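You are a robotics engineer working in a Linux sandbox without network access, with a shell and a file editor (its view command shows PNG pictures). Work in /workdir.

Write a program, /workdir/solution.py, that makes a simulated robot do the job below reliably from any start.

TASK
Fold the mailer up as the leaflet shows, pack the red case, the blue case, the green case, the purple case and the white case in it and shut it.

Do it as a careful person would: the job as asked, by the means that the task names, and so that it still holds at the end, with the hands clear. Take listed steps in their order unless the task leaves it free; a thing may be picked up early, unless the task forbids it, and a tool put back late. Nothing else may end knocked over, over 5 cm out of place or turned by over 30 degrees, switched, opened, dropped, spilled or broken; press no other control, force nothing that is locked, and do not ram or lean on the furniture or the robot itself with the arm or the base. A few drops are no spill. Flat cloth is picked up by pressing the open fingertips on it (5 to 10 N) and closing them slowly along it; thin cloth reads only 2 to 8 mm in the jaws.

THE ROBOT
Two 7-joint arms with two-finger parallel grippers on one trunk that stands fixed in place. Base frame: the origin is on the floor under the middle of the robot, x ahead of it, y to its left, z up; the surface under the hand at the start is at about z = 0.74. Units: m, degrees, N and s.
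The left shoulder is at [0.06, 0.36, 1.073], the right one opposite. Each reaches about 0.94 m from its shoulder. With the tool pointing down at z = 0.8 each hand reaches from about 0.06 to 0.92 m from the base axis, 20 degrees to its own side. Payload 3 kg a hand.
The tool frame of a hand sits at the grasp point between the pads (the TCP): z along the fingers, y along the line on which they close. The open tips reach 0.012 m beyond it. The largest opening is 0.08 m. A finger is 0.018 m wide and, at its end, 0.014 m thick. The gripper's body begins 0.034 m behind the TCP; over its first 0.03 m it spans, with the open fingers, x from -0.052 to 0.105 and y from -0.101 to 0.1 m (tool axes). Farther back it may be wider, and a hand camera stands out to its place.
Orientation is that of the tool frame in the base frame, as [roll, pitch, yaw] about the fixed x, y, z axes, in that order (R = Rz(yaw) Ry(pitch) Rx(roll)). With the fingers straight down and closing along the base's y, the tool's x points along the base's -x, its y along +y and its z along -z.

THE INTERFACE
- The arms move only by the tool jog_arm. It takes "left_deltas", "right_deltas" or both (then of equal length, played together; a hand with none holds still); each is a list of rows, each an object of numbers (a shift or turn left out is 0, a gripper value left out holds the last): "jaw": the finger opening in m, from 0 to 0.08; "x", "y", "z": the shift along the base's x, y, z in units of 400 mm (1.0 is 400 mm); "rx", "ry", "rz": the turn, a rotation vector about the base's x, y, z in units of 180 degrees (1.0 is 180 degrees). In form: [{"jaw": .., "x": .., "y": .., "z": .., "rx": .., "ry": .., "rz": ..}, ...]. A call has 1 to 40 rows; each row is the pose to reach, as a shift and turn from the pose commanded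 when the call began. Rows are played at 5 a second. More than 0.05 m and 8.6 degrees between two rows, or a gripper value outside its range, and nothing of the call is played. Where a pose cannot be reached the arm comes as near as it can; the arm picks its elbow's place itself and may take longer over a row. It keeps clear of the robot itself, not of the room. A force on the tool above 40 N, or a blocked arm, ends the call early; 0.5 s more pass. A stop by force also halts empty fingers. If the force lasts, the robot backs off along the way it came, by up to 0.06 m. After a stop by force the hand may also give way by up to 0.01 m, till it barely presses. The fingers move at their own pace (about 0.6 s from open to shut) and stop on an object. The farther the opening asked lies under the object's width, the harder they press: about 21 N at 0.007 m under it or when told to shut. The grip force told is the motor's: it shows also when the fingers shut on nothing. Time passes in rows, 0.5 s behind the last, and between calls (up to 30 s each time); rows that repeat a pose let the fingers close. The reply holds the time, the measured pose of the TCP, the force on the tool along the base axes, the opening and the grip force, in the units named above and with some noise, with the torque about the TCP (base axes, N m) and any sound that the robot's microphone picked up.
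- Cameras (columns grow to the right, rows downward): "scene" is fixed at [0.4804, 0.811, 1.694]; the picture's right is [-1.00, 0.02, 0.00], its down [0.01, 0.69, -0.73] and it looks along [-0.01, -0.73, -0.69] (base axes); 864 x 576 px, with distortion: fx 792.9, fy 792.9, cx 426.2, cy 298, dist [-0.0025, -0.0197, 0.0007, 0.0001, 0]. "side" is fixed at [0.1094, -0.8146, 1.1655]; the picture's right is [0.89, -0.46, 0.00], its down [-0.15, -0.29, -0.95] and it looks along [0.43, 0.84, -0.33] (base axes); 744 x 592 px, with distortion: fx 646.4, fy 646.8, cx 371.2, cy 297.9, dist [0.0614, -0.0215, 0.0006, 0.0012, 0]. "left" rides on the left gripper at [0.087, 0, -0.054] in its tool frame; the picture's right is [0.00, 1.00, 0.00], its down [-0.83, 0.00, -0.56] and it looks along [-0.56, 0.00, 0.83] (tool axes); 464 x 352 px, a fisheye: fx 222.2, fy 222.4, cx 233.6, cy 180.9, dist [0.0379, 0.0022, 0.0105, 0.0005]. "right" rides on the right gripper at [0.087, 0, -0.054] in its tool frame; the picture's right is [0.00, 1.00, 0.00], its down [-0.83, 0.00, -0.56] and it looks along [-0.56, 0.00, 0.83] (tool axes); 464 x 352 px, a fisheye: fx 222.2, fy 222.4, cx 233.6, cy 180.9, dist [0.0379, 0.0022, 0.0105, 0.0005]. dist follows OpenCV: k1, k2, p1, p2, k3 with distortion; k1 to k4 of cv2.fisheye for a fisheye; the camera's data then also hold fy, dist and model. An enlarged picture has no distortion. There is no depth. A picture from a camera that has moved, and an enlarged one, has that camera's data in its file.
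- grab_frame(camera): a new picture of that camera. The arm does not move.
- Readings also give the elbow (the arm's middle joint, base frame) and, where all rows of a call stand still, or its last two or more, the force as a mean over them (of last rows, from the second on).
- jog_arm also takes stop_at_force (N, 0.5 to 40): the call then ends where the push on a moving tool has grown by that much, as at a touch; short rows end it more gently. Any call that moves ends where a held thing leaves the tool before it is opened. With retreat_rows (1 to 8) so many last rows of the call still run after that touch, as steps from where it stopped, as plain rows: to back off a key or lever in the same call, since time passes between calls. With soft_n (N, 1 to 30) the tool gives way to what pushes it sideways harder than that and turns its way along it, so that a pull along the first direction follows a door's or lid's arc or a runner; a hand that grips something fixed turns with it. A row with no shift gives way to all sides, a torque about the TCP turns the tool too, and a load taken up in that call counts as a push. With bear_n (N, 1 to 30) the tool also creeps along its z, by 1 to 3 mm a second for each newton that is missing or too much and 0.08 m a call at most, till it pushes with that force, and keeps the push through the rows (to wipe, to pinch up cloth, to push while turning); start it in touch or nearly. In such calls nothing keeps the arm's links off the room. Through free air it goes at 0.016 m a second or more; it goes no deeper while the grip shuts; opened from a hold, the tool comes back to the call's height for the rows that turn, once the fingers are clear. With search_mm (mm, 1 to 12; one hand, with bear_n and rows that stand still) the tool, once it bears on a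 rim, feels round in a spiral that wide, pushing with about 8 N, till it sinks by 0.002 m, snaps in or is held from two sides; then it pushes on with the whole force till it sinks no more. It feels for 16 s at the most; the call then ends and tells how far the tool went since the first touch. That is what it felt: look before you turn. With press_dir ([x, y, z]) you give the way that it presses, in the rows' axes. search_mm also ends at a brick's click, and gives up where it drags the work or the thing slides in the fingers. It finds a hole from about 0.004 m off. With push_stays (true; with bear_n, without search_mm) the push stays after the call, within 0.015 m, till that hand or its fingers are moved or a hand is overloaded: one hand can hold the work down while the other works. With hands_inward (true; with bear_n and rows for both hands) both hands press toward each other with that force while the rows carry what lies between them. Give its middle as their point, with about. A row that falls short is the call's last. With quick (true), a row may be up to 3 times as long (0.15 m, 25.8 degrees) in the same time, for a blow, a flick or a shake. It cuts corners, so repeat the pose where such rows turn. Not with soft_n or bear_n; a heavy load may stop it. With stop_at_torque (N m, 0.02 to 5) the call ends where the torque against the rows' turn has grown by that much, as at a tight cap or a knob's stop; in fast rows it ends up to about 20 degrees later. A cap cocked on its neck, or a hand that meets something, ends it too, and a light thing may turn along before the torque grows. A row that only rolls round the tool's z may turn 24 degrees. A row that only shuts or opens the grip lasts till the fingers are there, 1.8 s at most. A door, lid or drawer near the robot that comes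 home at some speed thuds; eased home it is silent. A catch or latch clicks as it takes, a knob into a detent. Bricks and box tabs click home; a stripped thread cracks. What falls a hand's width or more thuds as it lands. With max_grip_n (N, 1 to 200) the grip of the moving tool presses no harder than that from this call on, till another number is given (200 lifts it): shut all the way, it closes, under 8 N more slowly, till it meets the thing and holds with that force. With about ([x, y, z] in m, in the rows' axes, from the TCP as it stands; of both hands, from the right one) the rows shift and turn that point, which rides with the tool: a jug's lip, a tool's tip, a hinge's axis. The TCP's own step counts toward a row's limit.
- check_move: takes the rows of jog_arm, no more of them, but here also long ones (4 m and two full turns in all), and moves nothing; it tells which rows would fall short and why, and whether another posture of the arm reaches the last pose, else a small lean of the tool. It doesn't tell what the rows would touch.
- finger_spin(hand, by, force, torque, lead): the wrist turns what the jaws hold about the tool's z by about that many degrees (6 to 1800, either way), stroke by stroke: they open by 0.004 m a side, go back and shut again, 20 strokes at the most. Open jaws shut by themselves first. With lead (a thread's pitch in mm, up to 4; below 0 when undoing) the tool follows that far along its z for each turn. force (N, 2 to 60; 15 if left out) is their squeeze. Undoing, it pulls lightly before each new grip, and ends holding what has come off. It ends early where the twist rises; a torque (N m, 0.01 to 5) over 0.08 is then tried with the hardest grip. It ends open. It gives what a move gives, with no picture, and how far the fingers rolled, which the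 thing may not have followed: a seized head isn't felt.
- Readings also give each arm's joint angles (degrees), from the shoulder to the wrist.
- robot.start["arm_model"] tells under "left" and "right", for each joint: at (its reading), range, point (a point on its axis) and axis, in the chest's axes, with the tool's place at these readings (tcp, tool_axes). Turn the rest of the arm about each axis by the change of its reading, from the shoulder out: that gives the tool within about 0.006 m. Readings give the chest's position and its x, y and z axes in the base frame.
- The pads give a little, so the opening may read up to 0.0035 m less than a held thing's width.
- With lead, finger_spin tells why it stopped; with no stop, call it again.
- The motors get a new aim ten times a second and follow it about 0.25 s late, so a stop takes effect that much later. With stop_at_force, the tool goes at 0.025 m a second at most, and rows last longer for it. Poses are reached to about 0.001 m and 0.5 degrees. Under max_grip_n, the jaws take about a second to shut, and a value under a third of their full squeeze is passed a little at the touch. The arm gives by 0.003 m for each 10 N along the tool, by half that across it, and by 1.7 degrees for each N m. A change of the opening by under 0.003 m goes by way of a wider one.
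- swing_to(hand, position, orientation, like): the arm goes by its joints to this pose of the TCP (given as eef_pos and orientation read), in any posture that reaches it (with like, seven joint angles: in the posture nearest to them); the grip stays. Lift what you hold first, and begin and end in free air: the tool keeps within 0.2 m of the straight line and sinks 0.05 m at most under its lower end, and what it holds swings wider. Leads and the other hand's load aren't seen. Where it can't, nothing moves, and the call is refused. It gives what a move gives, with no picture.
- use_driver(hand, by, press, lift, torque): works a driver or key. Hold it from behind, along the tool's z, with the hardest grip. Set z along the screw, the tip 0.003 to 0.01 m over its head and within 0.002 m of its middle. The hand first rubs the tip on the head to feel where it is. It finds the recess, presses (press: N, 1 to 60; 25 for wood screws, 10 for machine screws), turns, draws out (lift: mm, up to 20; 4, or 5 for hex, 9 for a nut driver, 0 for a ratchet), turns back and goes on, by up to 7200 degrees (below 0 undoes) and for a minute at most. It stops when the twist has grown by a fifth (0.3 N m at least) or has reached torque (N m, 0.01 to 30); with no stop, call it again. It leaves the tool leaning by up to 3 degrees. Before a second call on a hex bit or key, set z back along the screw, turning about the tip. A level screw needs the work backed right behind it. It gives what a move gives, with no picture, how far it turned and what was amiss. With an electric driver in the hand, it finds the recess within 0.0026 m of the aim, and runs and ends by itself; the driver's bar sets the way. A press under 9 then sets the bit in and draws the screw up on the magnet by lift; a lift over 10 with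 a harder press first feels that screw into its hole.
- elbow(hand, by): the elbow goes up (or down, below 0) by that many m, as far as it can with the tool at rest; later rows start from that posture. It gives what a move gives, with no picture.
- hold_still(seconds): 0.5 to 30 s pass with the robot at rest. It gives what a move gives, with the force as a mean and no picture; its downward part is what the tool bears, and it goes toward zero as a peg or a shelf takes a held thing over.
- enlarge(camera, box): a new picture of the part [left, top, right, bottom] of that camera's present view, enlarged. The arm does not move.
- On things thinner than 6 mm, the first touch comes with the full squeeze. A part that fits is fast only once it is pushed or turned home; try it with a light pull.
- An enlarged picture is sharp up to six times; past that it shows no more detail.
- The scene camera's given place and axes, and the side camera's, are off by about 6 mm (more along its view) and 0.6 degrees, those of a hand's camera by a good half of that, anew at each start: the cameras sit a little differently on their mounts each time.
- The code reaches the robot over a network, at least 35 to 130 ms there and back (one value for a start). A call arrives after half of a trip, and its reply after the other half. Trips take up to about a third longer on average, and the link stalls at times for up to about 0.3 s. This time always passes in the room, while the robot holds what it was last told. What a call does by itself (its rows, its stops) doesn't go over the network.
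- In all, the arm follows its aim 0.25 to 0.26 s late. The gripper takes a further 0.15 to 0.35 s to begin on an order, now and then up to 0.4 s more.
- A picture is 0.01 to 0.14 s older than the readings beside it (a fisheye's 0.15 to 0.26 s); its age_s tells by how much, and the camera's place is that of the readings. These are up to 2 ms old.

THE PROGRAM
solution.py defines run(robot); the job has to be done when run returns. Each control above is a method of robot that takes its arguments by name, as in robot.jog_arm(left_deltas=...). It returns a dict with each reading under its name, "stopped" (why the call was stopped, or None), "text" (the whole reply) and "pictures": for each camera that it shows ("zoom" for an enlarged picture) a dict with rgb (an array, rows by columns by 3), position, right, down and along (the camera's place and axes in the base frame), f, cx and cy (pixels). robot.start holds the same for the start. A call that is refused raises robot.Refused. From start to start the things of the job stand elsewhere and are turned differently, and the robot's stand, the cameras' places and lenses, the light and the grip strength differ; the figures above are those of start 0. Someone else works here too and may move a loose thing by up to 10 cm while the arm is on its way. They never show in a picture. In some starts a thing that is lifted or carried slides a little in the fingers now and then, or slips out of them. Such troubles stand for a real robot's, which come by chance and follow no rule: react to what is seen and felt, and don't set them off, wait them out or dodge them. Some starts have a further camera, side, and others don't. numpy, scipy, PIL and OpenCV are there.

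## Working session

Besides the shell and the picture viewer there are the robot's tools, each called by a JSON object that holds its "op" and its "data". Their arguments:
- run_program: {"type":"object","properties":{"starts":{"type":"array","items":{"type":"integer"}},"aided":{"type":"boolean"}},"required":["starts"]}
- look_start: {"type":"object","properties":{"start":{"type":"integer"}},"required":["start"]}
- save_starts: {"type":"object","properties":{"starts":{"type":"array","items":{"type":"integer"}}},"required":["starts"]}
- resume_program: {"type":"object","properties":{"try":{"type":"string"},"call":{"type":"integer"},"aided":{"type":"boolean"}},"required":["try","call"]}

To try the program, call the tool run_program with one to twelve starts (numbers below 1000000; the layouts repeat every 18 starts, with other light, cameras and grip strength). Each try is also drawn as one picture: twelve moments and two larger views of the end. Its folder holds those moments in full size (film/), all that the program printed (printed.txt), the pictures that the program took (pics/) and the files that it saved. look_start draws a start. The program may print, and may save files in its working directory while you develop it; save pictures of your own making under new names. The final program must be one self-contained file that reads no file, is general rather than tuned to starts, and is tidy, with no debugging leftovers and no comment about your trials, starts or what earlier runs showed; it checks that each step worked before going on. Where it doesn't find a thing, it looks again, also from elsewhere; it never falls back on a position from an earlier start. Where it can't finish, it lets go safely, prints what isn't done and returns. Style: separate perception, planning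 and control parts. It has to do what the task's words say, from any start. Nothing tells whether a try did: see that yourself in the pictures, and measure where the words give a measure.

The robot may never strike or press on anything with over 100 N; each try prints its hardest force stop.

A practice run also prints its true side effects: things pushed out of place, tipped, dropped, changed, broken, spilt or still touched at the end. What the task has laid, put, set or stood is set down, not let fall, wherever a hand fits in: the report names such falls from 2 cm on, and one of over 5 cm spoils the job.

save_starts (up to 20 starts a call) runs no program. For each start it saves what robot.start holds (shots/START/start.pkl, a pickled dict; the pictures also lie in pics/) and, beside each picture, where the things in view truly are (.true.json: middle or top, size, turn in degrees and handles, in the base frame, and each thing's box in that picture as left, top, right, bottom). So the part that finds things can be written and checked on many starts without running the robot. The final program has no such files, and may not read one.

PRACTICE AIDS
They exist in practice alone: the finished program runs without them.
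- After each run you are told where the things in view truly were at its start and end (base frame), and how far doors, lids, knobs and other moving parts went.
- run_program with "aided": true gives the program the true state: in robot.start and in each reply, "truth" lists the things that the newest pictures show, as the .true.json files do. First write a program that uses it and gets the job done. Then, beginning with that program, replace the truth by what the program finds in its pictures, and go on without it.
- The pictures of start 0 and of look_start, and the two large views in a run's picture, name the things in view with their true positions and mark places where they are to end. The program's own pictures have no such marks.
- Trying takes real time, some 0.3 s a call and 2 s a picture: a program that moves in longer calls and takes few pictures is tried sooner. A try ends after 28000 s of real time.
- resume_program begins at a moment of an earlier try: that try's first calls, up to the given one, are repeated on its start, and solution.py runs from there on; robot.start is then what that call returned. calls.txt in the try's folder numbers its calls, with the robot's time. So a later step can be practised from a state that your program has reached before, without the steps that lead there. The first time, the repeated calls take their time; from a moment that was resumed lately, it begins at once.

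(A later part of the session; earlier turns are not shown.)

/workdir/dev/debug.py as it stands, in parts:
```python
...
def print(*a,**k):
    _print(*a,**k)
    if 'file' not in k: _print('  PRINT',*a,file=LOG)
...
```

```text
truly, at the start (base frame, m): mailer middle [0.587, 0.114, 0.741], turned -110.0 degrees; red case middle [0.63, 0.307, 0.753], turned -150.0 degrees; mailer inside top [0.588, 0.113, 0.743], turned -110.0 degrees; blue case middle [0.557, 0.307, 0.753], turned -52.0 degrees; green case middle [0.817, 0.286, 0.753], turned -79.0 degrees; purple case middle [0.726, -0.135, 0.753], turned 71.0 degrees; white case middle [0.83, -0.117, 0.753], turned 29.0 degrees; mailer right back ear middle [0.618, -0.019, 0.741], turned to 0.0 degrees (shut 90.0, open 0.0); wooden cloth tray middle [0.664, -0.27, 0.76], turned -90.0 degrees; mailer right side middle [0.548, 0.005, 0.741], turned to 0.0 degrees (shut 90.0, open 0.0); mailer right lid wing middle [0.69, -0.035, 0.741], turned to 0.0 degrees (shut 90.0, open 0.0); claw ring pattern middle [0.661, 0.537, 0.766], turned -99.0 degrees; mailer right front ear middle [0.477, 0.031, 0.741], turned to 0.0 degrees (shut 90.0, open 0.0); mailer left front ear middle [0.554, 0.247, 0.741], turned to 0.0 degrees (shut 90.0, open 0.0); claw ring pattern middle [0.661, 0.579, 0.766], turned -87.0 degrees; mailer left side middle [0.625, 0.222, 0.741], turned to 0.0 degrees (shut 90.0, open 0.0)
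truly, at the end (base frame, m): mailer middle [0.547, 0.104, 0.741], turned -87.0 degrees; red case middle [0.57, 0.151, 0.756], turned -86.0 degrees; mailer inside top [0.549, 0.104, 0.743], turned -87.0 degrees; blue case middle [0.524, 0.148, 0.756], turned -86.0 degrees; green case middle [0.578, 0.059, 0.756], turned -87.0 degrees; purple case middle [0.534, 0.056, 0.756], turned 3.0 degrees; white case middle [0.552, 0.102, 0.756], turned -177.0 degrees; mailer left side middle [0.541, 0.2, 0.76], turned to 90.2 degrees (shut 90.0, open 0.0); mailer left lid wing middle [0.547, 0.195, 0.762], turned to 93.6 degrees (shut 90.0, open 0.0); mailer left front ear middle [0.489, 0.174, 0.76], turned to 89.5 degrees (shut 90.0, open 0.0); mailer left back ear middle [0.596, 0.182, 0.76], turned to 89.2 degrees (shut 90.0, open 0.0); mailer wall top middle [0.494, 0.101, 0.779], turned to 82.0 degrees (shut 90.0, open 0.0); wooden cloth tray middle [0.664, -0.27, 0.76], turned -90.0 degrees; mailer lid middle [0.554, 0.104, 0.776], turned to 96.7 degrees (shut 90.0, open 0.0); mailer inner wall middle [0.497, 0.101, 0.761], turned to 96.8 degrees (shut 90.0, open 0.0); mailer front wall middle [0.49, 0.1, 0.76], turned to 89.2 degrees (shut 90.0, open 0.0)
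truly, parts that move: mailer right back ear turns from 90 (shut) to 0 (open) degrees: 0 at the start, -65.9 to 163.5 on the way, 89.2 at the end; mailer right side turns from 90 (shut) to 0 (open) degrees: 0 at the start, 0 to 156.4 on the way, 90.3 at the end; mailer right lid wing turns from 90 (shut) to 0 (open) degrees: 0 at the start, 0 to 156.5 on the way, 92 at the end; mailer right front ear turns from 90 (shut) to 0 (open) degrees: 0 at the start, -65.9 to 146.5 on the way, 89.5 at the end; mailer left front ear turns from 90 (shut) to 0 (open) degrees: 0 at the start, -56.1 to 150.2 on the way, 89.5 at the end; mailer left side turns from 90 (shut) to 0 (open) degrees: 0 at the start, 0 to 153.4 on the way, 90.2 at the end; mailer front wall turns from 90 (shut) to 0 (open) degrees: -0 at the start, -0 to 91.6 on the way, 89.2 at the end; mailer wall top turns from 90 (shut) to 0 (open) degrees: -0 at the start, -0 to 98.7 on the way, 82 at the end
The mailer is folded, packed and shut.

start 125: the program ran to its end; ended at 900 s after 405 calls; force stops 0; side effects: none; picture: runs/109_start125/film.png
truly, at the start (base frame, m): mailer middle [0.554, 0.025, 0.741], turned -105.0 degrees; red case middle [0.465, 0.237, 0.753], turned 150.0 degrees; mailer inside top [0.556, 0.025, 0.743], turned -105.0 degrees; blue case middle [0.662, 0.213, 0.753], turned 30.0 degrees; green case middle [0.826, 0.091, 0.753], turned 2.0 degrees; purple case middle [0.524, -0.152, 0.753], turned -89.0 degrees; white case middle [0.697, -0.232, 0.753], turned -113.0 degrees; mailer left front ear middle [0.511, 0.156, 0.741], turned to 0.0 degrees (shut 90.0, open 0.0); mailer left side middle [0.584, 0.136, 0.741], turned to 0.0 degrees (shut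 90.0, open 0.0); claw ring pattern middle [0.611, 0.437, 0.766], turned -99.0 degrees; mailer inner wall middle [0.44, 0.056, 0.741], turned to -0.0 degrees (shut 90.0, open 0.0); claw ring pattern middle [0.611, 0.479, 0.766], turned -87.0 degrees; mailer wall top middle [0.461, 0.05, 0.741], turned to -0.0 degrees (shut 90.0, open 0.0); mailer left back ear middle [0.656, 0.117, 0.741], turned to 0.0 degrees (shut 90.0, open 0.0); mailer front wall middle [0.482, 0.045, 0.741], turned to -0.0 degrees (shut 90.0, open 0.0); mailer right side middle [0.525, -0.086, 0.741], turned to 0.0 degrees (shut 90.0, open 0.0)
truly, at the end (base frame, m): mailer middle [0.499, 0.002, 0.741], turned -90.0 degrees; red case middle [0.48, 0.049, 0.756], turned 90.0 degrees; mailer inside top [0.501, 0.002, 0.743], turned -90.0 degrees; blue case middle [0.525, 0.049, 0.756], turned 91.0 degrees; green case middle [0.528, -0.045, 0.756], turned 0.0 degrees; purple case middle [0.482, -0.045, 0.756], turned 90.0 degrees; white case middle [0.504, 0.002, 0.756], turned -90.0 degrees; wooden cloth tray middle [0.614, -0.37, 0.76], turned -90.0 degrees; claw ring pattern middle [0.611, 0.437, 0.766], turned -99.0 degrees; claw ring pattern middle [0.611, 0.479, 0.766], turned -87.0 degrees; mailer left lid wing middle [0.505, 0.093, 0.764], turned to 94.3 degrees (shut 90.0, open 0.0); mailer left side middle [0.499, 0.098, 0.76], turned to 91.8 degrees (shut 90.0, open 0.0); mailer right side middle [0.499, -0.094, 0.76], turned to 90.5 degrees (shut 90.0, open 0.0); mailer right lid wing middle [0.505, -0.089, 0.764], turned to 95.3 degrees (shut 90.0, open 0.0); mailer left back ear middle [0.553, 0.077, 0.759], turned to 89.5 degrees (shut 90.0, open 0.0); mailer left front ear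 middle [0.446, 0.075, 0.759], turned to 89.5 degrees (shut 90.0, open 0.0)
truly, parts that move: mailer left front ear turns from 90 (shut) to 0 (open) degrees: 0 at the start, -67.4 to 153.2 on the way, 89.5 at the end; mailer left side turns from 90 (shut) to 0 (open) degrees: 0 at the start, 0 to 156.9 on the way, 91.8 at the end; mailer inner wall turns from 90 (shut) to 0 (open) degrees: -0 at the start, -0 to 109 on the way, 98.6 at the end; mailer wall top turns from 90 (shut) to 0 (open) degrees: -0 at the start, -0 to 99 on the way, 80.2 at the end; mailer left back ear turns from 90 (shut) to 0 (open) degrees: 0 at the start, -67.4 to 167 on the way, 89.5 at the end; mailer front wall turns from 90 (shut) to 0 (open) degrees: -0 at the start, -0 to 91.6 on the way, 89.3 at the end; mailer right side turns from 90 (shut) to 0 (open) degrees: 0 at the start, 0 to 157.7 on the way, 90.5 at the end; mailer right back ear turns from 90 (shut) to 0 (open) degrees: 0 at the start, -70.2 to 161.8 on the way, 89.2 at the end
Looking again: stopped in row 7 (right hand): the held thing left the tool; the commanded pose is now the measured one
The mailer is folded, packed and shut.

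start 126: the program ran to its end; ended at 886 s after 411 calls; force stops 0; side effects: none; picture: runs/109_start126/film.png
truly, at the start (base frame, m): mailer middle [0.489, -0.114, 0.741], turned -69.0 degrees; red case middle [0.492, 0.09, 0.753], turned -16.0 degrees; mailer inside top [0.49, -0.113, 0.743], turned -69.0 degrees; blue case middle [0.728, 0.063, 0.753], turned -87.0 degrees; green case middle [0.41, 0.102, 0.753], turned -126.0 degrees; purple case middle [0.701, -0.251, 0.753], turned 151.0 degrees; white case middle [0.586, -0.291, 0.753], turned -14.0 degrees; mailer right front ear middle [0.459, -0.248, 0.741], turned to 0.0 degrees (shut 90.0, open 0.0); mailer left lid wing middle [0.589, 0.037, 0.741], turned to 0.0 degrees (shut 90.0, open 0.0); mailer right side middle [0.53, -0.222, 0.741], turned to 0.0 degrees (shut 90.0, open 0.0); mailer left back ear middle [0.517, 0.02, 0.741], turned to 0.0 degrees (shut 90.0, open 0.0); mailer wall top middle [0.398, -0.149, 0.741], turned to -0.0 degrees (shut 90.0, open 0.0); mailer inner wall middle [0.378, -0.157, 0.741], turned to -0.0 degrees (shut 90.0, open 0.0); mailer front wall middle [0.418, -0.141, 0.741], turned to -0.0 degrees (shut 90.0, open 0.0); wooden cloth tray middle [0.564, -0.42, 0.76], turned -90.0 degrees; mailer right back ear middle [0.599, -0.194, 0.741], turned to 0.0 degrees (shut 90.0, open 0.0)
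truly, at the end (base frame, m): mailer middle [0.448, -0.069, 0.741], turned -94.0 degrees; red case middle [0.477, -0.025, 0.756], turned -4.0 degrees; mailer inside top [0.449, -0.07, 0.743], turned -94.0 degrees; blue case middle [0.431, -0.023, 0.756], turned -3.0 degrees; green case middle [0.426, -0.116, 0.756], turned -94.0 degrees; purple case middle [0.473, -0.117, 0.756], turned 176.0 degrees; white case middle [0.453, -0.072, 0.756], turned -3.0 degrees; claw ring pattern middle [0.561, 0.387, 0.766], turned -99.0 degrees; claw ring pattern middle [0.561, 0.429, 0.766], turned -87.0 degrees; mailer right lid wing middle [0.447, -0.161, 0.762], turned to 91.9 degrees (shut 90.0, open 0.0); mailer right side middle [0.441, -0.165, 0.76], turned to 91.5 degrees (shut 90.0, open 0.0); mailer right back ear middle [0.496, -0.147, 0.759], turned to 89.3 degrees (shut 90.0, open 0.0); wooden cloth tray middle [0.564, -0.42, 0.76], turned -90.0 degrees; claw ring pattern middle [0.561, 0.471, 0.766], turned -95.0 degrees; casting flask middle [0.734, 0.38, 0.816], turned 90.0 degrees; drilled block middle [0.584, 0.45, 0.747], turned -90.0 degrees
truly, parts that move: mailer right front ear turns from 90 (shut) to 0 (open) degrees: 0 at the start, -69.6 to 150.8 on the way, 89.5 at the end; mailer left lid wing turns from 90 (shut) to 0 (open) degrees: 0 at the start, 0 to 161.6 on the way, 95.7 at the end; mailer right side turns from 90 (shut) to 0 (open) degrees: 0 at the start, 0 to 157.5 on the way, 91.5 at the end; mailer left back ear turns from 90 (shut) to 0 (open) degrees: 0 at the start, -72.4 to 164.6 on the way, 89.3 at the end; mailer wall top turns from 90 (shut) to 0 (open) degrees: -0 at the start, -0 to 99.4 on the way, 81.7 at the end; mailer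 inner wall turns from 90 (shut) to 0 (open) degrees: -0 at the start, -0 to 108.8 on the way, 97.1 at the end; mailer front wall turns from 90 (shut) to 0 (open) degrees: -0 at the start, -0 to 91.7 on the way, 89.2 at the end; mailer right back ear turns from 90 (shut) to 0 (open) degrees: 0 at the start, -69.5 to 152.2 on the way, 89.3 at the end
Looking again: the finger slipped over the edge of the card
The mailer is folded, packed and shut.

start 127: the program ran to its end; ended at 887 s after 387 calls; force stops 0; side effects: none; picture: runs/109_start127/film.png
truly, at the start (base frame, m): mailer middle [0.562, 0.04, 0.741], turned -105.0 degrees; red case middle [0.412, 0.189, 0.753], turned -14.0 degrees; mailer inside top [0.564, 0.04, 0.743], turned -105.0 degrees; blue case middle [0.744, 0.205, 0.753], turned -24.0 degrees; green case middle [0.631, 0.214, 0.753], turned -130.0 degrees; purple case middle [0.65, -0.19, 0.753], turned 41.0 degrees; white case middle [0.568, -0.203, 0.753], turned -154.0 degrees; casting flask middle [0.734, 0.43, 0.816], turned 90.0 degrees; claw ring pattern middle [0.561, 0.437, 0.766], turned -99.0 degrees; claw ring pattern middle [0.561, 0.479, 0.766], turned -87.0 degrees; claw ring pattern middle [0.561, 0.521, 0.766], turned -95.0 degrees; drilled block middle [0.584, 0.5, 0.747], turned -90.0 degrees; crest ring pattern middle [0.607, 0.563, 0.766], turned -83.0 degrees; wooden cloth tray middle [0.564, -0.37, 0.76], turned -90.0 degrees; claw ring pattern middle [0.561, 0.563, 0.766], turned -83.0 degrees; mailer right back ear middle [0.605, -0.09, 0.741], turned to 0.0 degrees (shut 90.0, open 0.0)
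truly, at the end (base frame, m): mailer middle [0.445, 0.004, 0.741], turned -85.0 degrees; red case middle [0.421, 0.048, 0.756], turned 5.0 degrees; mailer inside top [0.446, 0.004, 0.743], turned -85.0 degrees; blue case middle [0.468, 0.052, 0.756], turned 5.0 degrees; green case middle [0.476, -0.04, 0.756], turned -176.0 degrees; purple case middle [0.434, -0.043, 0.756], turned 4.0 degrees; white case middle [0.45, 0.004, 0.756], turned -85.0 degrees; wooden cloth tray middle [0.564, -0.37, 0.76], turned -90.0 degrees; claw ring pattern middle [0.561, 0.437, 0.766], turned -99.0 degrees; claw ring pattern middle [0.561, 0.479, 0.766], turned -87.0 degrees; mailer left lid wing middle [0.443, 0.095, 0.764], turned to 94.0 degrees (shut 90.0, open 0.0); casting flask middle [0.734, 0.43, 0.816], turned 90.0 degrees; mailer left side middle [0.437, 0.099, 0.76], turned to 91.8 degrees (shut 90.0, open 0.0); claw ring pattern middle [0.561, 0.521, 0.766], turned -95.0 degrees; mailer right side middle [0.453, -0.092, 0.76], turned to 90.3 degrees (shut 90.0, open 0.0); mailer right lid wing middle [0.458, -0.087, 0.764], turned to 93.5 degrees (shut 90.0, open 0.0)
truly, parts that move: mailer right back ear turns from 90 (shut) to 0 (open) degrees: 0 at the start, -65.6 to 157.9 on the way, 89.2 at the end; mailer left side turns from 90 (shut) to 0 (open) degrees: 0 at the start, 0 to 157.1 on the way, 91.8 at the end; mailer left front ear turns from 90 (shut) to 0 (open) degrees: 0 at the start, -68.2 to 153.3 on the way, 89.5 at the end; mailer left back ear turns from 90 (shut) to 0 (open) degrees: 0 at the start, -68.2 to 150.8 on the way, 89.3 at the end; mailer right side turns from 90 (shut) to 0 (open) degrees: 0 at the start, 0 to 156.3 on the way, 90.3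 at the end; mailer right lid wing turns from 90 (shut) to 0 (open) degrees: 0 at the start, 0 to 159.6 on the way, 93.5 at the end; mailer front wall turns from 90 (shut) to 0 (open) degrees: -0 at the start, -0 to 91.7 on the way, 89.3 at the end; mailer wall top turns from 90 (shut) to 0 (open) degrees: -0 at the start, -0.6 to 98.9 on the way, 79.2 at the end
Looking again: the finger slipped over the edge of the card
The mailer is folded, packed and shut.

start 128: the program ran to its end; ended at 805 s after 360 calls; force stops 0; side effects: none; picture: runs/109_start128/film.png
truly, at the start (base frame, m): mailer middle [0.475, 0.051, 0.741], turned -59.0 degrees; red case middle [0.431, 0.257, 0.753], turned 66.0 degrees; mailer inside top [0.477, 0.052, 0.743], turned -59.0 degrees; blue case middle [0.532, 0.301, 0.753], turned 43.0 degrees; green case middle [0.66, 0.266, 0.753], turned 142.0 degrees; purple case middle [0.492, -0.165, 0.753], turned 76.0 degrees; white case middle [0.705, -0.128, 0.753], turned -162.0 degrees; mailer left lid wing middle [0.548, 0.217, 0.741], turned to 0.0 degrees (shut 90.0, open 0.0); claw ring pattern middle [0.561, 0.487, 0.766], turned -99.0 degrees; mailer left back ear middle [0.48, 0.188, 0.741], turned to 0.0 degrees (shut 90.0, open 0.0); claw ring pattern middle [0.561, 0.529, 0.766], turned -87.0 degrees; mailer left side middle [0.416, 0.15, 0.741], turned to 0.0 degrees (shut 90.0, open 0.0); mailer right front ear middle [0.469, -0.087, 0.741], turned to 0.0 degrees (shut 90.0, open 0.0); mailer right side middle [0.535, -0.048, 0.741], turned to 0.0 degrees (shut 90.0, open 0.0); casting flask middle [0.734, 0.48, 0.816], turned 90.0 degrees; mailer lid middle [0.6, 0.125, 0.741], turned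 to -0.0 degrees (shut 90.0, open 0.0)
truly, at the end (base frame, m): mailer middle [0.449, 0.054, 0.741], turned -95.0 degrees; red case middle [0.436, 0.102, 0.756], turned 84.0 degrees; mailer inside top [0.451, 0.054, 0.743], turned -95.0 degrees; blue case middle [0.479, 0.098, 0.756], turned -5.0 degrees; green case middle [0.469, 0.005, 0.756], turned 84.0 degrees; purple case middle [0.426, 0.01, 0.756], turned 84.0 degrees; white case middle [0.454, 0.054, 0.756], turned -96.0 degrees; wooden cloth tray middle [0.564, -0.32, 0.76], turned -90.0 degrees; mailer left lid wing middle [0.463, 0.144, 0.765], turned to 94.8 degrees (shut 90.0, open 0.0); mailer left side middle [0.458, 0.149, 0.76], turned to 91.9 degrees (shut 90.0, open 0.0); mailer left back ear middle [0.509, 0.123, 0.759], turned to 89.5 degrees (shut 90.0, open 0.0); claw ring pattern middle [0.561, 0.487, 0.766], turned -99.0 degrees; mailer left front ear middle [0.403, 0.132, 0.759], turned to 89.5 degrees (shut 90.0, open 0.0); claw ring pattern middle [0.561, 0.529, 0.766], turned -87.0 degrees; mailer lid middle [0.457, 0.053, 0.778], turned to 94.5 degrees (shut 90.0, open 0.0); mailer wall top middle [0.396, 0.059, 0.779], turned to 79.9 degrees (shut 90.0, open 0.0)
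truly, parts that move: mailer left lid wing turns from 90 (shut) to 0 (open) degrees: 0 at the start, 0 to 159.6 on the way, 94.8 at the end; mailer left back ear turns from 90 (shut) to 0 (open) degrees: 0 at the start, -73.4 to 168.2 on the way, 89.5 at the end; mailer left side turns from 90 (shut) to 0 (open) degrees: 0 at the start, 0 to 158.8 on the way, 91.9 at the end; mailer right front ear turns from 90 (shut) to 0 (open) degrees: 0 at the start, -65.6 to 150.9 on the way, 89.5 at the end; mailer right side turns from 90 (shut) to 0 (open) degrees: 0 at the start, 0 to 156.3 on the way, 91.2 at the end; mailer lid turns from 90 (shut) to 0 (open) degrees: -0 at the start, -1.2 to 94.5 on the way, 94.5 at the end; mailer back wall turns from 90 (shut) to 0 (open) degrees: -0 at the start, -4.4 to 91 on the way, 86 at the end; mailer lid flap turns from 90 (shut) to 0 (open) degrees: 0 at the start, 0 to 113.9 on the way, 84.5 at the end
The mailer is folded, packed and shut.

start 129: the program ran to its end; ended at 915 s after 395 calls; force stops 0; side effects: none; picture: runs/109_start129/film.png
truly, at the start (base frame, m): mailer middle [0.48, 0.032, 0.741], turned 105.0 degrees; red case middle [0.535, 0.22, 0.753], turned 174.0 degrees; mailer inside top [0.478, 0.031, 0.743], turned 105.0 degrees; blue case middle [0.721, 0.057, 0.753], turned -71.0 degrees; green case middle [0.665, 0.14, 0.753], turned 166.0 degrees; purple case middle [0.594, -0.278, 0.753], turned 117.0 degrees; white case middle [0.696, -0.177, 0.753], turned -125.0 degrees; mailer right front ear middle [0.524, 0.162, 0.741], turned to 0.0 degrees (shut 90.0, open 0.0); claw ring pattern middle [0.561, 0.387, 0.766], turned -99.0 degrees; casting flask middle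 [0.734, 0.38, 0.816], turned 90.0 degrees; mailer right side middle [0.451, 0.143, 0.741], turned to 0.0 degrees (shut 90.0, open 0.0); claw ring pattern middle [0.561, 0.429, 0.766], turned -87.0 degrees; mailer inner wall middle [0.595, 0.062, 0.741], turned to 0.0 degrees (shut 90.0, open 0.0); mailer wall top middle [0.574, 0.056, 0.741], turned to -0.0 degrees (shut 90.0, open 0.0); mailer front wall middle [0.553, 0.051, 0.741], turned to -0.0 degrees (shut 90.0, open 0.0); claw ring pattern middle [0.561, 0.471, 0.766], turned -95.0 degrees
truly, at the end (base frame, m): mailer middle [0.436, -0.041, 0.741], turned -95.0 degrees; red case middle [0.466, 0.004, 0.756], turned -4.0 degrees; mailer inside top [0.438, -0.041, 0.743], turned -95.0 degrees; blue case middle [0.458, -0.088, 0.756], turned 84.0 degrees; green case middle [0.421, 0.009, 0.756], turned 176.0 degrees; purple case middle [0.414, -0.086, 0.756], turned 174.0 degrees; white case middle [0.441, -0.042, 0.756], turned 175.0 degrees; claw ring pattern middle [0.561, 0.387, 0.766], turned -99.0 degrees; claw ring pattern middle [0.561, 0.429, 0.766], turned -87.0 degrees; wooden cloth tray middle [0.564, -0.42, 0.76], turned -90.0 degrees; claw ring pattern middle [0.561, 0.471, 0.766], turned -95.0 degrees; mailer right lid wing middle [0.434, -0.132, 0.763], turned to 93.8 degrees (shut 90.0, open 0.0); mailer right side middle [0.429, -0.136, 0.76], turned to 91.9 degrees (shut 90.0, open 0.0); casting flask middle [0.734, 0.38, 0.816], turned 90.0 degrees; mailer right back ear middle [0.484, -0.119, 0.759], turned to 89.3 degrees (shut 90.0, open 0.0); drilled block middle [0.584, 0.45, 0.747], turned -90.0 degrees
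truly, parts that move: mailer right front ear turns from 90 (shut) to 0 (open) degrees: 0 at the start, -68.8 to 152.7 on the way, 89.5 at the end; mailer right side turns from 90 (shut) to 0 (open) degrees: 0 at the start, 0 to 157.3 on the way, 91.9 at the end; mailer inner wall turns from 90 (shut) to 0 (open) degrees: 0 at the start, 0 to 108.8 on the way, 97.9 at the end; mailer wall top turns from 90 (shut) to 0 (open) degrees: -0 at the start, -0 to 99 on the way, 80.9 at the end; mailer front wall turns from 90 (shut) to 0 (open) degrees: -0 at the start, -0 to 91.5 on the way, 89.2 at the end; mailer left front ear turns from 90 (shut) to 0 (open) degrees: -0 at the start, -67.7 to 144.7 on the way, 89.5 at the end; mailer left side turns from 90 (shut) to 0 (open) degrees: 0 at the start, 0 to 157 on the way, 90.9 at the end; mailer left back ear turns from 90 (shut) to 0 (open) degrees: 0 at the start, -67.7 to 160 on the way, 89.2 at the end
The mailer is folded, packed and shut.
```

```bash
cd /workdir; ls runs/109_start125 runs/109_start125/film; python3 -c "
from PIL import Image
print(Image.open('runs/109_start125/film.png').size)
import glob
for f in sorted(glob.glob('runs/109_start125/film/*')): print(f, Image.open(f).size)"
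```

```text
runs/109_start125:
calls.txt
film
film.png
pics
printed.txt
solution.py

runs/109_start125/film:
00_0s.png
01_39s.png
02_68s.png
03_116s.png
04_154s.png
05_219s.png
06_279s.png
07_390s.png
08_486s.png
09_689s.png
10_810s.png
11_900s.png
(1280, 1000)
runs/109_start125/film/00_0s.png (640, 400)
runs/109_start125/film/01_39s.png (640, 400)
runs/109_start125/film/02_68s.png (640, 400)
runs/109_start125/film/03_116s.png (640, 400)
runs/109_start125/film/04_154s.png (640, 400)
runs/109_start125/film/05_219s.png (640, 400)
runs/109_start125/film/06_279s.png (640, 400)
runs/109_start125/film/07_390s.png (640, 400)
runs/109_start125/film/08_486s.png (640, 400)
runs/109_start125/film/09_689s.png (640, 400)
runs/109_start125/film/10_810s.png (640, 400)
runs/109_start125/film/11_900s.png (640, 400)
```

View /workdir/runs/109_start125/film.png

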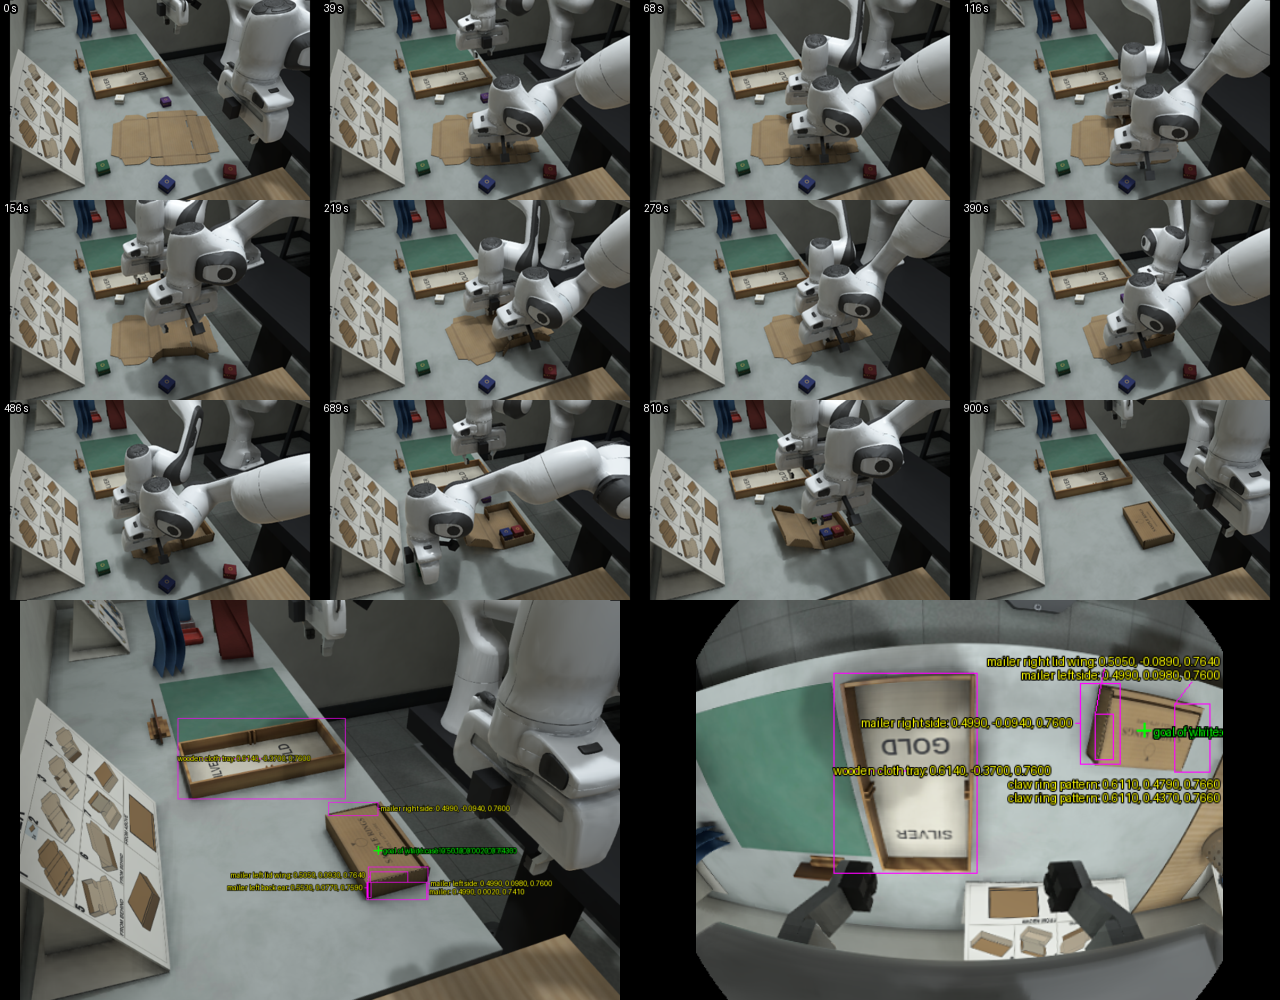

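{"op": "run_program", "data": {"starts": [130,131,132,133,134,135]}}

```text
start 130: the program ran to its end; ended at 832 s after 358 calls; force stops 0; side effects: none; picture: runs/110_start130/film.png
truly, at the start (base frame, m): mailer middle [0.547, 0.011, 0.741], turned -76.0 degrees; red case middle [0.559, 0.287, 0.753], turned -109.0 degrees; mailer inside top [0.549, 0.012, 0.743], turned -76.0 degrees; blue case middle [0.748, 0.236, 0.753], turned 63.0 degrees; green case middle [0.633, 0.238, 0.753], turned -141.0 degrees; purple case middle [0.435, -0.18, 0.753], turned -25.0 degrees; white case middle [0.752, -0.123, 0.753], turned 8.0 degrees; mailer right side middle [0.575, -0.101, 0.741], turned to 0.0 degrees (shut 90.0, open 0.0); mailer right back ear middle [0.647, -0.083, 0.741], turned to 0.0 degrees (shut 90.0, open 0.0); mailer right front ear middle [0.501, -0.118, 0.741], turned to 0.0 degrees (shut 90.0, open 0.0); mailer right lid wing middle [0.716, -0.056, 0.741], turned to 0.0 degrees (shut 90.0, open 0.0); wooden cloth tray middle [0.564, -0.32, 0.76], turned -90.0 degrees; mailer back wall middle [0.621, 0.029, 0.741], turned to -0.0 degrees (shut 90.0, open 0.0); mailer left back ear middle [0.593, 0.14, 0.741], turned to 0.0 degrees (shut 90.0, open 0.0); mailer lid middle [0.689, 0.046, 0.741], turned to -0.0 degrees (shut 90.0, open 0.0); claw ring pattern middle [0.561, 0.487, 0.766], turned -99.0 degrees
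truly, at the end (base frame, m): mailer middle [0.435, 0.036, 0.741], turned -91.0 degrees; red case middle [0.461, 0.082, 0.756], turned -1.0 degrees; mailer inside top [0.436, 0.036, 0.743], turned -91.0 degrees; blue case middle [0.413, 0.085, 0.756], turned 89.0 degrees; green case middle [0.459, -0.01, 0.756], turned 178.0 degrees; purple case middle [0.41, -0.008, 0.756], turned -91.0 degrees; white case middle [0.44, 0.038, 0.756], turned 88.0 degrees; wooden cloth tray middle [0.564, -0.32, 0.76], turned -90.0 degrees; mailer left lid wing middle [0.443, 0.127, 0.763], turned to 92.5 degrees (shut 90.0, open 0.0); mailer left side middle [0.437, 0.132, 0.76], turned to 91.5 degrees (shut 90.0, open 0.0); claw ring pattern middle [0.561, 0.487, 0.766], turned -99.0 degrees; mailer left back ear middle [0.49, 0.109, 0.759], turned to 89.3 degrees (shut 90.0, open 0.0); mailer left front ear middle [0.383, 0.11, 0.759], turned to 89.5 degrees (shut 90.0, open 0.0); claw ring pattern middle [0.561, 0.529, 0.766], turned -87.0 degrees; casting flask middle [0.734, 0.48, 0.816], turned 90.0 degrees; mailer right side middle [0.432, -0.06, 0.76], turned to 91.4 degrees (shut 90.0, open 0.0)
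truly, parts that move: mailer right side turns from 90 (shut) to 0 (open) degrees: 0 at the start, 0 to 156.5 on the way, 91.4 at the end; mailer right back ear turns from 90 (shut) to 0 (open) degrees: 0 at the start, -66.3 to 152.2 on the way, 89.3 at the end; mailer right front ear turns from 90 (shut) to 0 (open) degrees: 0 at the start, -66.4 to 150.5 on the way, 89.5 at the end; mailer right lid wing turns from 90 (shut) to 0 (open) degrees: 0 at the start, 0 to 160.4 on the way, 94.2 at the end; mailer back wall turns from 90 (shut) to 0 (open) degrees: -0 at the start, -0.1 to 91 on the way, 86.2 at the end; mailer left back ear turns from 90 (shut) to 0 (open) degrees: 0 at the start, -69.3 to 154.3 on the way, 89.3 at the end; mailer lid turns from 90 (shut) to 0 (open) degrees: -0 at the start, -0.9 to 96.1 on the way, 96.1 at the end; mailer left side turns from 90 (shut) to 0 (open) degrees: 0 at the start, -0.1 to 157.5 on the way, 91.5 at the end
Looking again: the finger slipped over the edge of the card
The mailer is folded, packed and shut.

start 131: the program ran to its end; ended at 823 s after 377 calls; force stops 0; side effects: none; picture: runs/110_start131/film.png
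truly, at the start (base frame, m): mailer middle [0.552, 0.009, 0.741], turned -86.0 degrees; red case middle [0.735, 0.208, 0.753], turned 70.0 degrees; mailer inside top [0.554, 0.009, 0.743], turned -86.0 degrees; blue case middle [0.522, 0.197, 0.753], turned -29.0 degrees; green case middle [0.445, 0.223, 0.753], turned -22.0 degrees; purple case middle [0.451, -0.19, 0.753], turned 71.0 degrees; white case middle [0.516, -0.168, 0.753], turned -169.0 degrees; casting flask middle [0.734, 0.48, 0.816], turned 90.0 degrees; claw ring pattern middle [0.561, 0.487, 0.766], turned -99.0 degrees; claw ring pattern middle [0.561, 0.529, 0.766], turned -87.0 degrees; mailer left back ear middle [0.619, 0.129, 0.741], turned to 0.0 degrees (shut 90.0, open 0.0); mailer left side middle [0.544, 0.124, 0.741], turned to 0.0 degrees (shut 90.0, open 0.0); mailer left lid wing middle [0.692, 0.124, 0.741], turned to 0.0 degrees (shut 90.0, open 0.0); drilled block middle [0.584, 0.55, 0.747], turned -90.0 degrees; claw ring pattern middle [0.561, 0.571, 0.766], turned -95.0 degrees; mailer right back ear middle [0.634, -0.101, 0.741], turned to 0.0 degrees (shut 90.0, open 0.0)
truly, at the end (base frame, m): mailer middle [0.447, 0.044, 0.741], turned -89.0 degrees; red case middle [0.476, 0.091, 0.756], turned 91.0 degrees; mailer inside top [0.449, 0.044, 0.743], turned -89.0 degrees; blue case middle [0.431, 0.09, 0.756], turned 91.0 degrees; green case middle [0.477, -0.002, 0.756], turned 90.0 degrees; purple case middle [0.432, -0.002, 0.756], turned 1.0 degrees; white case middle [0.453, 0.046, 0.756], turned -85.0 degrees; wooden cloth tray middle [0.564, -0.32, 0.76], turned -90.0 degrees; mailer left lid wing middle [0.452, 0.135, 0.763], turned to 94.8 degrees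 (shut 90.0, open 0.0); mailer left side middle [0.447, 0.14, 0.76], turned to 91.4 degrees (shut 90.0, open 0.0); claw ring pattern middle [0.561, 0.487, 0.766], turned -99.0 degrees; mailer left back ear middle [0.5, 0.119, 0.759], turned to 89.3 degrees (shut 90.0, open 0.0); mailer left front ear middle [0.393, 0.117, 0.759], turned to 89.5 degrees (shut 90.0, open 0.0); claw ring pattern middle [0.561, 0.529, 0.766], turned -87.0 degrees; casting flask middle [0.734, 0.48, 0.816], turned 90.0 degrees; mailer lid middle [0.455, 0.044, 0.776], turned to 96.0 degrees (shut 90.0, open 0.0)
truly, parts that move: mailer left back ear turns from 90 (shut) to 0 (open) degrees: 0 at the start, -68.3 to 156 on the way, 89.3 at the end; mailer left side turns from 90 (shut) to 0 (open) degrees: 0 at the start, 0 to 157.2 on the way, 91.4 at the end; mailer left lid wing turns from 90 (shut) to 0 (open) degrees: 0 at the start, 0 to 159.7 on the way, 94.8 at the end; mailer right back ear turns from 90 (shut) to 0 (open) degrees: 0 at the start, -61.6 to 159.2 on the way, 89.2 at the end; mailer right side turns from 90 (shut) to 0 (open) degrees: 0 at the start, 0 to 155 on the way, 90.4 at the end; mailer right front ear turns from 90 (shut) to 0 (open) degrees: 0 at the start, -61.6 to 143.1 on the way, 89.5 at the end; mailer left front ear turns from 90 (shut) to 0 (open) degrees: 0 at the start, -68.4 to 150.3 on the way, 89.5 at the end; mailer back wall turns from 90 (shut) to 0 (open) degrees: -0 at the start, -4.7 to 90.8 on the way, 86.2 at the end
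The mailer is folded, packed and shut.

start 132: the program ran to its end; ended at 873 s after 404 calls; force stops 0; side effects: none; picture: runs/110_start132/film.png
truly, at the start (base frame, m): mailer middle [0.595, 0.083, 0.741], turned -106.0 degrees; red case middle [0.639, 0.265, 0.753], turned 19.0 degrees; mailer inside top [0.596, 0.083, 0.743], turned -106.0 degrees; blue case middle [0.748, 0.213, 0.753], turned -162.0 degrees; green case middle [0.84, 0.17, 0.753], turned -9.0 degrees; purple case middle [0.527, -0.153, 0.753], turned -171.0 degrees; white case middle [0.72, -0.224, 0.753], turned 9.0 degrees; mailer right back ear middle [0.635, -0.047, 0.741], turned to 0.0 degrees (shut 90.0, open 0.0); mailer right lid wing middle [0.708, -0.058, 0.741], turned to 0.0 degrees (shut 90.0, open 0.0); mailer right side middle [0.564, -0.027, 0.741], turned to 0.0 degrees (shut 90.0, open 0.0); claw ring pattern middle [0.661, 0.437, 0.766], turned -99.0 degrees; mailer left front ear middle [0.553, 0.215, 0.741], turned to 0.0 degrees (shut 90.0, open 0.0); claw ring pattern middle [0.661, 0.479, 0.766], turned -87.0 degrees; mailer right front ear middle [0.49, -0.007, 0.741], turned to 0.0 degrees (shut 90.0, open 0.0); mailer left side middle [0.626, 0.194, 0.741], turned to 0.0 degrees (shut 90.0, open 0.0); wooden cloth tray middle [0.664, -0.37, 0.76], turned -90.0 degrees
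truly, at the end (base frame, m): mailer middle [0.556, 0.007, 0.741], turned -91.0 degrees; red case middle [0.583, -0.04, 0.756], turned -91.0 degrees; mailer inside top [0.558, 0.007, 0.743], turned -91.0 degrees; blue case middle [0.585, 0.054, 0.756], turned -91.0 degrees; green case middle [0.541, 0.053, 0.756], turned 89.0 degrees; purple case middle [0.539, -0.039, 0.756], turned 178.0 degrees; white case middle [0.561, 0.007, 0.756], turned -2.0 degrees; wooden cloth tray middle [0.664, -0.37, 0.76], turned -90.0 degrees; claw ring pattern middle [0.661, 0.437, 0.766], turned -99.0 degrees; mailer left side middle [0.558, 0.104, 0.76], turned to 90.2 degrees (shut 90.0, open 0.0); mailer left lid wing middle [0.563, 0.098, 0.765], turned to 95.5 degrees (shut 90.0, open 0.0); mailer right side middle [0.554, -0.089, 0.76], turned to 90.2 degrees (shut 90.0, open 0.0); mailer left front ear middle [0.504, 0.082, 0.76], turned to 89.5 degrees (shut 90.0, open 0.0); mailer right lid wing middle [0.559, -0.084, 0.765], turned to 94.6 degrees (shut 90.0, open 0.0); claw ring pattern middle [0.661, 0.479, 0.766], turned -87.0 degrees; mailer right front ear middle [0.501, -0.065, 0.76], turned to 89.5 degrees (shut 90.0, open 0.0)
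truly, parts that move: mailer right back ear turns from 90 (shut) to 0 (open) degrees: 0 at the start, -68.2 to 154.6 on the way, 89.2 at the end; mailer right lid wing turns from 90 (shut) to 0 (open) degrees: 0 at the start, 0 to 159.6 on the way, 94.6 at the end; mailer right side turns from 90 (shut) to 0 (open) degrees: 0 at the start, 0 to 157.1 on the way, 90.2 at the end; mailer left front ear turns from 90 (shut) to 0 (open) degrees: 0 at the start, -57.8 to 142.2 on the way, 89.5 at the end; mailer right front ear turns from 90 (shut) to 0 (open) degrees: 0 at the start, -68.2 to 147.7 on the way, 89.5 at the end; mailer left side turns from 90 (shut) to 0 (open) degrees: 0 at the start, 0 to 153.9 on the way, 90.2 at the end; mailer front wall turns from 90 (shut) to 0 (open) degrees: -0 at the start, -0 to 91.4 on the way, 89.3 at the end; mailer wall top turns from 90 (shut) to 0 (open) degrees: -0 at the start, -0 to 98.7 on the way, 79.1 at the end
The mailer is folded, packed and shut.

start 133: the program ran to its end; ended at 767 s after 344 calls; force stops 0; side effects: none; picture: runs/110_start133/film.png
truly, at the start (base frame, m): mailer middle [0.642, 0.082, 0.741], turned -83.0 degrees; red case middle [0.598, 0.284, 0.753], turned -169.0 degrees; mailer inside top [0.643, 0.083, 0.743], turned -83.0 degrees; blue case middle [0.788, 0.307, 0.753], turned 107.0 degrees; green case middle [0.861, 0.273, 0.753], turned 75.0 degrees; purple case middle [0.737, -0.12, 0.753], turned -52.0 degrees; white case middle [0.659, -0.12, 0.753], turned -176.0 degrees; mailer right front ear middle [0.58, -0.041, 0.741], turned to 0.0 degrees (shut 90.0, open 0.0); mailer right side middle [0.655, -0.032, 0.741], turned to 0.0 degrees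 (shut 90.0, open 0.0); mailer right back ear middle [0.729, -0.023, 0.741], turned to 0.0 degrees (shut 90.0, open 0.0); mailer front wall middle [0.567, 0.074, 0.741], turned to -0.0 degrees (shut 90.0, open 0.0); mailer wall top middle [0.545, 0.071, 0.741], turned to -0.0 degrees (shut 90.0, open 0.0); mailer inner wall middle [0.524, 0.068, 0.741], turned to -0.0 degrees (shut 90.0, open 0.0); mailer left front ear middle [0.553, 0.188, 0.741], turned to 0.0 degrees (shut 90.0, open 0.0); wooden cloth tray middle [0.714, -0.27, 0.76], turned -90.0 degrees; mailer left side middle [0.628, 0.197, 0.741], turned to 0.0 degrees (shut 90.0, open 0.0)
truly, at the end (base frame, m): mailer middle [0.608, 0.083, 0.742], turned -90.0 degrees; red case middle [0.598, 0.284, 0.753], turned -169.0 degrees; mailer inside top [0.609, 0.083, 0.743], turned -90.0 degrees; blue case middle [0.788, 0.307, 0.753], turned 107.0 degrees; green case middle [0.861, 0.273, 0.753], turned 75.0 degrees; purple case middle [0.737, -0.12, 0.753], turned -52.0 degrees; white case middle [0.659, -0.12, 0.753], turned -176.0 degrees; mailer left back ear middle [0.659, 0.158, 0.76], turned to 94.7 degrees (shut 90.0, open 0.0); mailer right back ear middle [0.661, 0.008, 0.76], turned to 89.0 degrees (shut 90.0, open 0.0); mailer left lid wing middle [0.755, 0.174, 0.755], turned to 94.0 degrees (shut 90.0, open 0.0); mailer right lid wing middle [0.755, -0.008, 0.755], turned to 95.2 degrees (shut 90.0, open 0.0); mailer left side middle [0.608, 0.18, 0.76], turned to 90.1 degrees (shut 90.0, open 0.0); mailer right side middle [0.607, -0.013, 0.76], turned to 90.3 degrees (shut 90.0, open 0.0); mailer back wall middle [0.683, 0.083, 0.742], turned to -0.0 degrees (shut 90.0, open 0.0); mailer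 lid middle [0.753, 0.083, 0.742], turned to 0.1 degrees (shut 90.0, open 0.0); mailer left front ear middle [0.554, 0.157, 0.76], turned to 89.5 degrees (shut 90.0, open 0.0)
truly, parts that move: mailer right front ear turns from 90 (shut) to 0 (open) degrees: 0 at the start, -68.1 to 149 on the way, 89.5 at the end; mailer right side turns from 90 (shut) to 0 (open) degrees: 0 at the start, 0 to 157.1 on the way, 90.3 at the end; mailer right back ear turns from 90 (shut) to 0 (open) degrees: 0 at the start, -68.1 to 153.4 on the way, 89 at the end; mailer front wall turns from 90 (shut) to 0 (open) degrees: -0 at the start, -0 to 91.4 on the way, 89.3 at the end; mailer wall top turns from 90 (shut) to 0 (open) degrees: -0 at the start, -0 to 98.7 on the way, 78.8 at the end; mailer inner wall turns from 90 (shut) to 0 (open) degrees: -0 at the start, -0 to 122.8 on the way, 99.8 at the end; mailer left front ear turns from 90 (shut) to 0 (open) degrees: 0 at the start, -61.9 to 144.1 on the way, 89.5 at the end; mailer left side turns from 90 (shut) to 0 (open) degrees: 0 at the start, 0 to 155.1 on the way, 90.1 at the end
Looking again: the inner wall would not go down
Looking again: a pose was out of reach
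Looking again: a pose was out of reach
Looking again: a pose was out of reach
Looking again: a pose was out of reach
Stopped, since it did not work in 4 tries. Not done: folding the flap and the back wall; packing the cases; shutting the lid; taking the hands clear.

start 134: the program ran to its end; ended at 795 s after 356 calls; force stops 0; side effects: none; picture: runs/110_start134/film.png
truly, at the start (base frame, m): mailer middle [0.56, 0.004, 0.741], turned -93.0 degrees; red case middle [0.526, 0.244, 0.753], turned 49.0 degrees; mailer inside top [0.562, 0.004, 0.743], turned -93.0 degrees; blue case middle [0.679, 0.157, 0.753], turned -18.0 degrees; green case middle [0.73, 0.243, 0.753], turned 24.0 degrees; purple case middle [0.584, -0.188, 0.753], turned 12.0 degrees; white case middle [0.769, -0.176, 0.753], turned -119.0 degrees; mailer right side middle [0.553, -0.111, 0.741], turned to 0.0 degrees (shut 90.0, open 0.0); mailer right front ear middle [0.478, -0.107, 0.741], turned to 0.0 degrees (shut 90.0, open 0.0); mailer right back ear middle [0.628, -0.115, 0.741], turned to 0.0 degrees (shut 90.0, open 0.0); mailer front wall middle [0.485, 0.008, 0.741], turned to -0.0 degrees (shut 90.0, open 0.0); mailer right lid wing middle [0.701, -0.11, 0.741], turned to 0.0 degrees (shut 90.0, open 0.0); claw ring pattern middle [0.611, 0.487, 0.766], turned -99.0 degrees; wooden cloth tray middle [0.614, -0.32, 0.76], turned -90.0 degrees; mailer wall top middle [0.463, 0.009, 0.741], turned to -0.0 degrees (shut 90.0, open 0.0); mailer back wall middle [0.635, 0.0, 0.741], turned to -0.0 degrees (shut 90.0, open 0.0)
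truly, at the end (base frame, m): mailer middle [0.502, 0.03, 0.741], turned -93.0 degrees; red case middle [0.529, 0.076, 0.756], turned -2.0 degrees; mailer inside top [0.503, 0.03, 0.743], turned -93.0 degrees; blue case middle [0.484, 0.078, 0.756], turned 88.0 degrees; green case middle [0.525, -0.018, 0.756], turned -4.0 degrees; purple case middle [0.479, -0.014, 0.756], turned -94.0 degrees; white case middle [0.507, 0.033, 0.756], turned -2.0 degrees; wooden cloth tray middle [0.614, -0.32, 0.76], turned -90.0 degrees; mailer left lid wing middle [0.511, 0.121, 0.764], turned to 93.6 degrees (shut 90.0, open 0.0); mailer left side middle [0.506, 0.126, 0.76], turned to 90.3 degrees (shut 90.0, open 0.0); mailer left front ear middle [0.452, 0.106, 0.76], turned to 89.5 degrees (shut 90.0, open 0.0); claw ring pattern middle [0.611, 0.487, 0.766], turned -99.0 degrees; mailer left back ear middle [0.559, 0.102, 0.76], turned to 89.2 degrees (shut 90.0, open 0.0); mailer right side middle [0.497, -0.066, 0.76], turned to 90.4 degrees (shut 90.0, open 0.0); mailer right lid wing middle [0.503, -0.061, 0.764], turned to 93.9 degrees (shut 90.0, open 0.0); claw ring pattern middle [0.611, 0.529, 0.766], turned -87.0 degrees
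truly, parts that move: mailer right side turns from 90 (shut) to 0 (open) degrees: 0 at the start, 0 to 157.3 on the way, 90.4 at the end; mailer right front ear turns from 90 (shut) to 0 (open) degrees: 0 at the start, -68.8 to 148 on the way, 89.5 at the end; mailer right back ear turns from 90 (shut) to 0 (open) degrees: 0 at the start, -68.7 to 156.1 on the way, 89.2 at the end; mailer front wall turns from 90 (shut) to 0 (open) degrees: -0 at the start, -0 to 91.1 on the way, 89.3 at the end; mailer right lid wing turns from 90 (shut) to 0 (open) degrees: 0 at the start, -0.1 to 159 on the way, 93.9 at the end; mailer wall top turns from 90 (shut) to 0 (open) degrees: -0 at the start, -0 to 98.7 on the way, 79.8 at the end; mailer back wall turns from 90 (shut) to 0 (open) degrees: -0 at the start, -4.2 to 91.2 on the way, 86.1 at the end; mailer left side turns from 90 (shut) to 0 (open) degrees: 0 at the start, 0 to 157.1 on the way, 90.3 at the end
The mailer is folded, packed and shut.

start 135: the program ran to its end; ended at 903 s after 407 calls; force stops 0; side effects: none; picture: runs/110_start135/film.png
truly, at the start (base frame, m): mailer middle [0.542, -0.014, 0.741], turned -102.0 degrees; red case middle [0.638, 0.187, 0.753], turned -157.0 degrees; mailer inside top [0.544, -0.014, 0.743], turned -102.0 degrees; blue case middle [0.459, 0.209, 0.753], turned 12.0 degrees; green case middle [0.747, 0.147, 0.753], turned -172.0 degrees; purple case middle [0.477, -0.196, 0.753], turned 113.0 degrees; white case middle [0.716, -0.213, 0.753], turned -132.0 degrees; mailer left side middle [0.566, 0.099, 0.741], turned to 0.0 degrees (shut 90.0, open 0.0); mailer left back ear middle [0.638, 0.084, 0.741], turned to 0.0 degrees (shut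 90.0, open 0.0); mailer left front ear middle [0.491, 0.114, 0.741], turned to 0.0 degrees (shut 90.0, open 0.0); mailer left lid wing middle [0.708, 0.059, 0.741], turned to 0.0 degrees (shut 90.0, open 0.0); claw ring pattern middle [0.611, 0.437, 0.766], turned -99.0 degrees; casting flask middle [0.784, 0.43, 0.816], turned 90.0 degrees; mailer right back ear middle [0.592, -0.141, 0.741], turned to 0.0 degrees (shut 90.0, open 0.0); mailer right side middle [0.519, -0.126, 0.741], turned to 0.0 degrees (shut 90.0, open 0.0); mailer right lid wing middle [0.665, -0.147, 0.741], turned to 0.0 degrees (shut 90.0, open 0.0)
truly, at the end (base frame, m): mailer middle [0.505, -0.015, 0.741], turned -91.0 degrees; red case middle [0.534, 0.031, 0.756], turned -91.0 degrees; mailer inside top [0.507, -0.015, 0.743], turned -91.0 degrees; blue case middle [0.488, 0.031, 0.756], turned 89.0 degrees; green case middle [0.531, -0.062, 0.756], turned 178.0 degrees; purple case middle [0.486, -0.061, 0.756], turned 88.0 degrees; white case middle [0.511, -0.014, 0.756], turned 179.0 degrees; wooden cloth tray middle [0.614, -0.37, 0.76], turned -90.0 degrees; claw ring pattern middle [0.611, 0.437, 0.766], turned -99.0 degrees; mailer right lid wing middle [0.508, -0.106, 0.765], turned to 95.1 degrees (shut 90.0, open 0.0); mailer right side middle [0.503, -0.111, 0.76], turned to 91.6 degrees (shut 90.0, open 0.0); claw ring pattern middle [0.611, 0.479, 0.766], turned -87.0 degrees; mailer right back ear middle [0.555, -0.091, 0.759], turned to 92.6 degrees (shut 90.0, open 0.0); mailer left lid wing middle [0.512, 0.076, 0.765], turned to 94.3 degrees (shut 90.0, open 0.0); mailer left side middle [0.507, 0.081, 0.76], turned to 91.6 degrees (shut 90.0, open 0.0); mailer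 right front ear middle [0.45, -0.087, 0.759], turned to 89.5 degrees (shut 90.0, open 0.0)
truly, parts that move: mailer left side turns from 90 (shut) to 0 (open) degrees: 0 at the start, 0 to 155.4 on the way, 91.6 at the end; mailer left back ear turns from 90 (shut) to 0 (open) degrees: 0 at the start, -62.8 to 166.4 on the way, 92.6 at the end; mailer left front ear turns from 90 (shut) to 0 (open) degrees: 0 at the start, -62.8 to 153.9 on the way, 89.5 at the end; mailer left lid wing turns from 90 (shut) to 0 (open) degrees: 0 at the start, 0 to 158.2 on the way, 94.3 at the end; mailer right back ear turns from 90 (shut) to 0 (open) degrees: 0 at the start, -65.6 to 167 on the way, 92.6 at the end; mailer right side turns from 90 (shut) to 0 (open) degrees: 0 at the start, 0 to 156.3 on the way, 91.6 at the end; mailer right lid wing turns from 90 (shut) to 0 (open) degrees: 0 at the start, 0 to 159.4 on the way, 95.1 at the end; mailer back wall turns from 90 (shut) to 0 (open) degrees: -0 at the start, -0.1 to 91.1 on the way, 86.1 at the end
Looking again: the finger slipped over the edge of the card
The mailer is folded, packed and shut.
```

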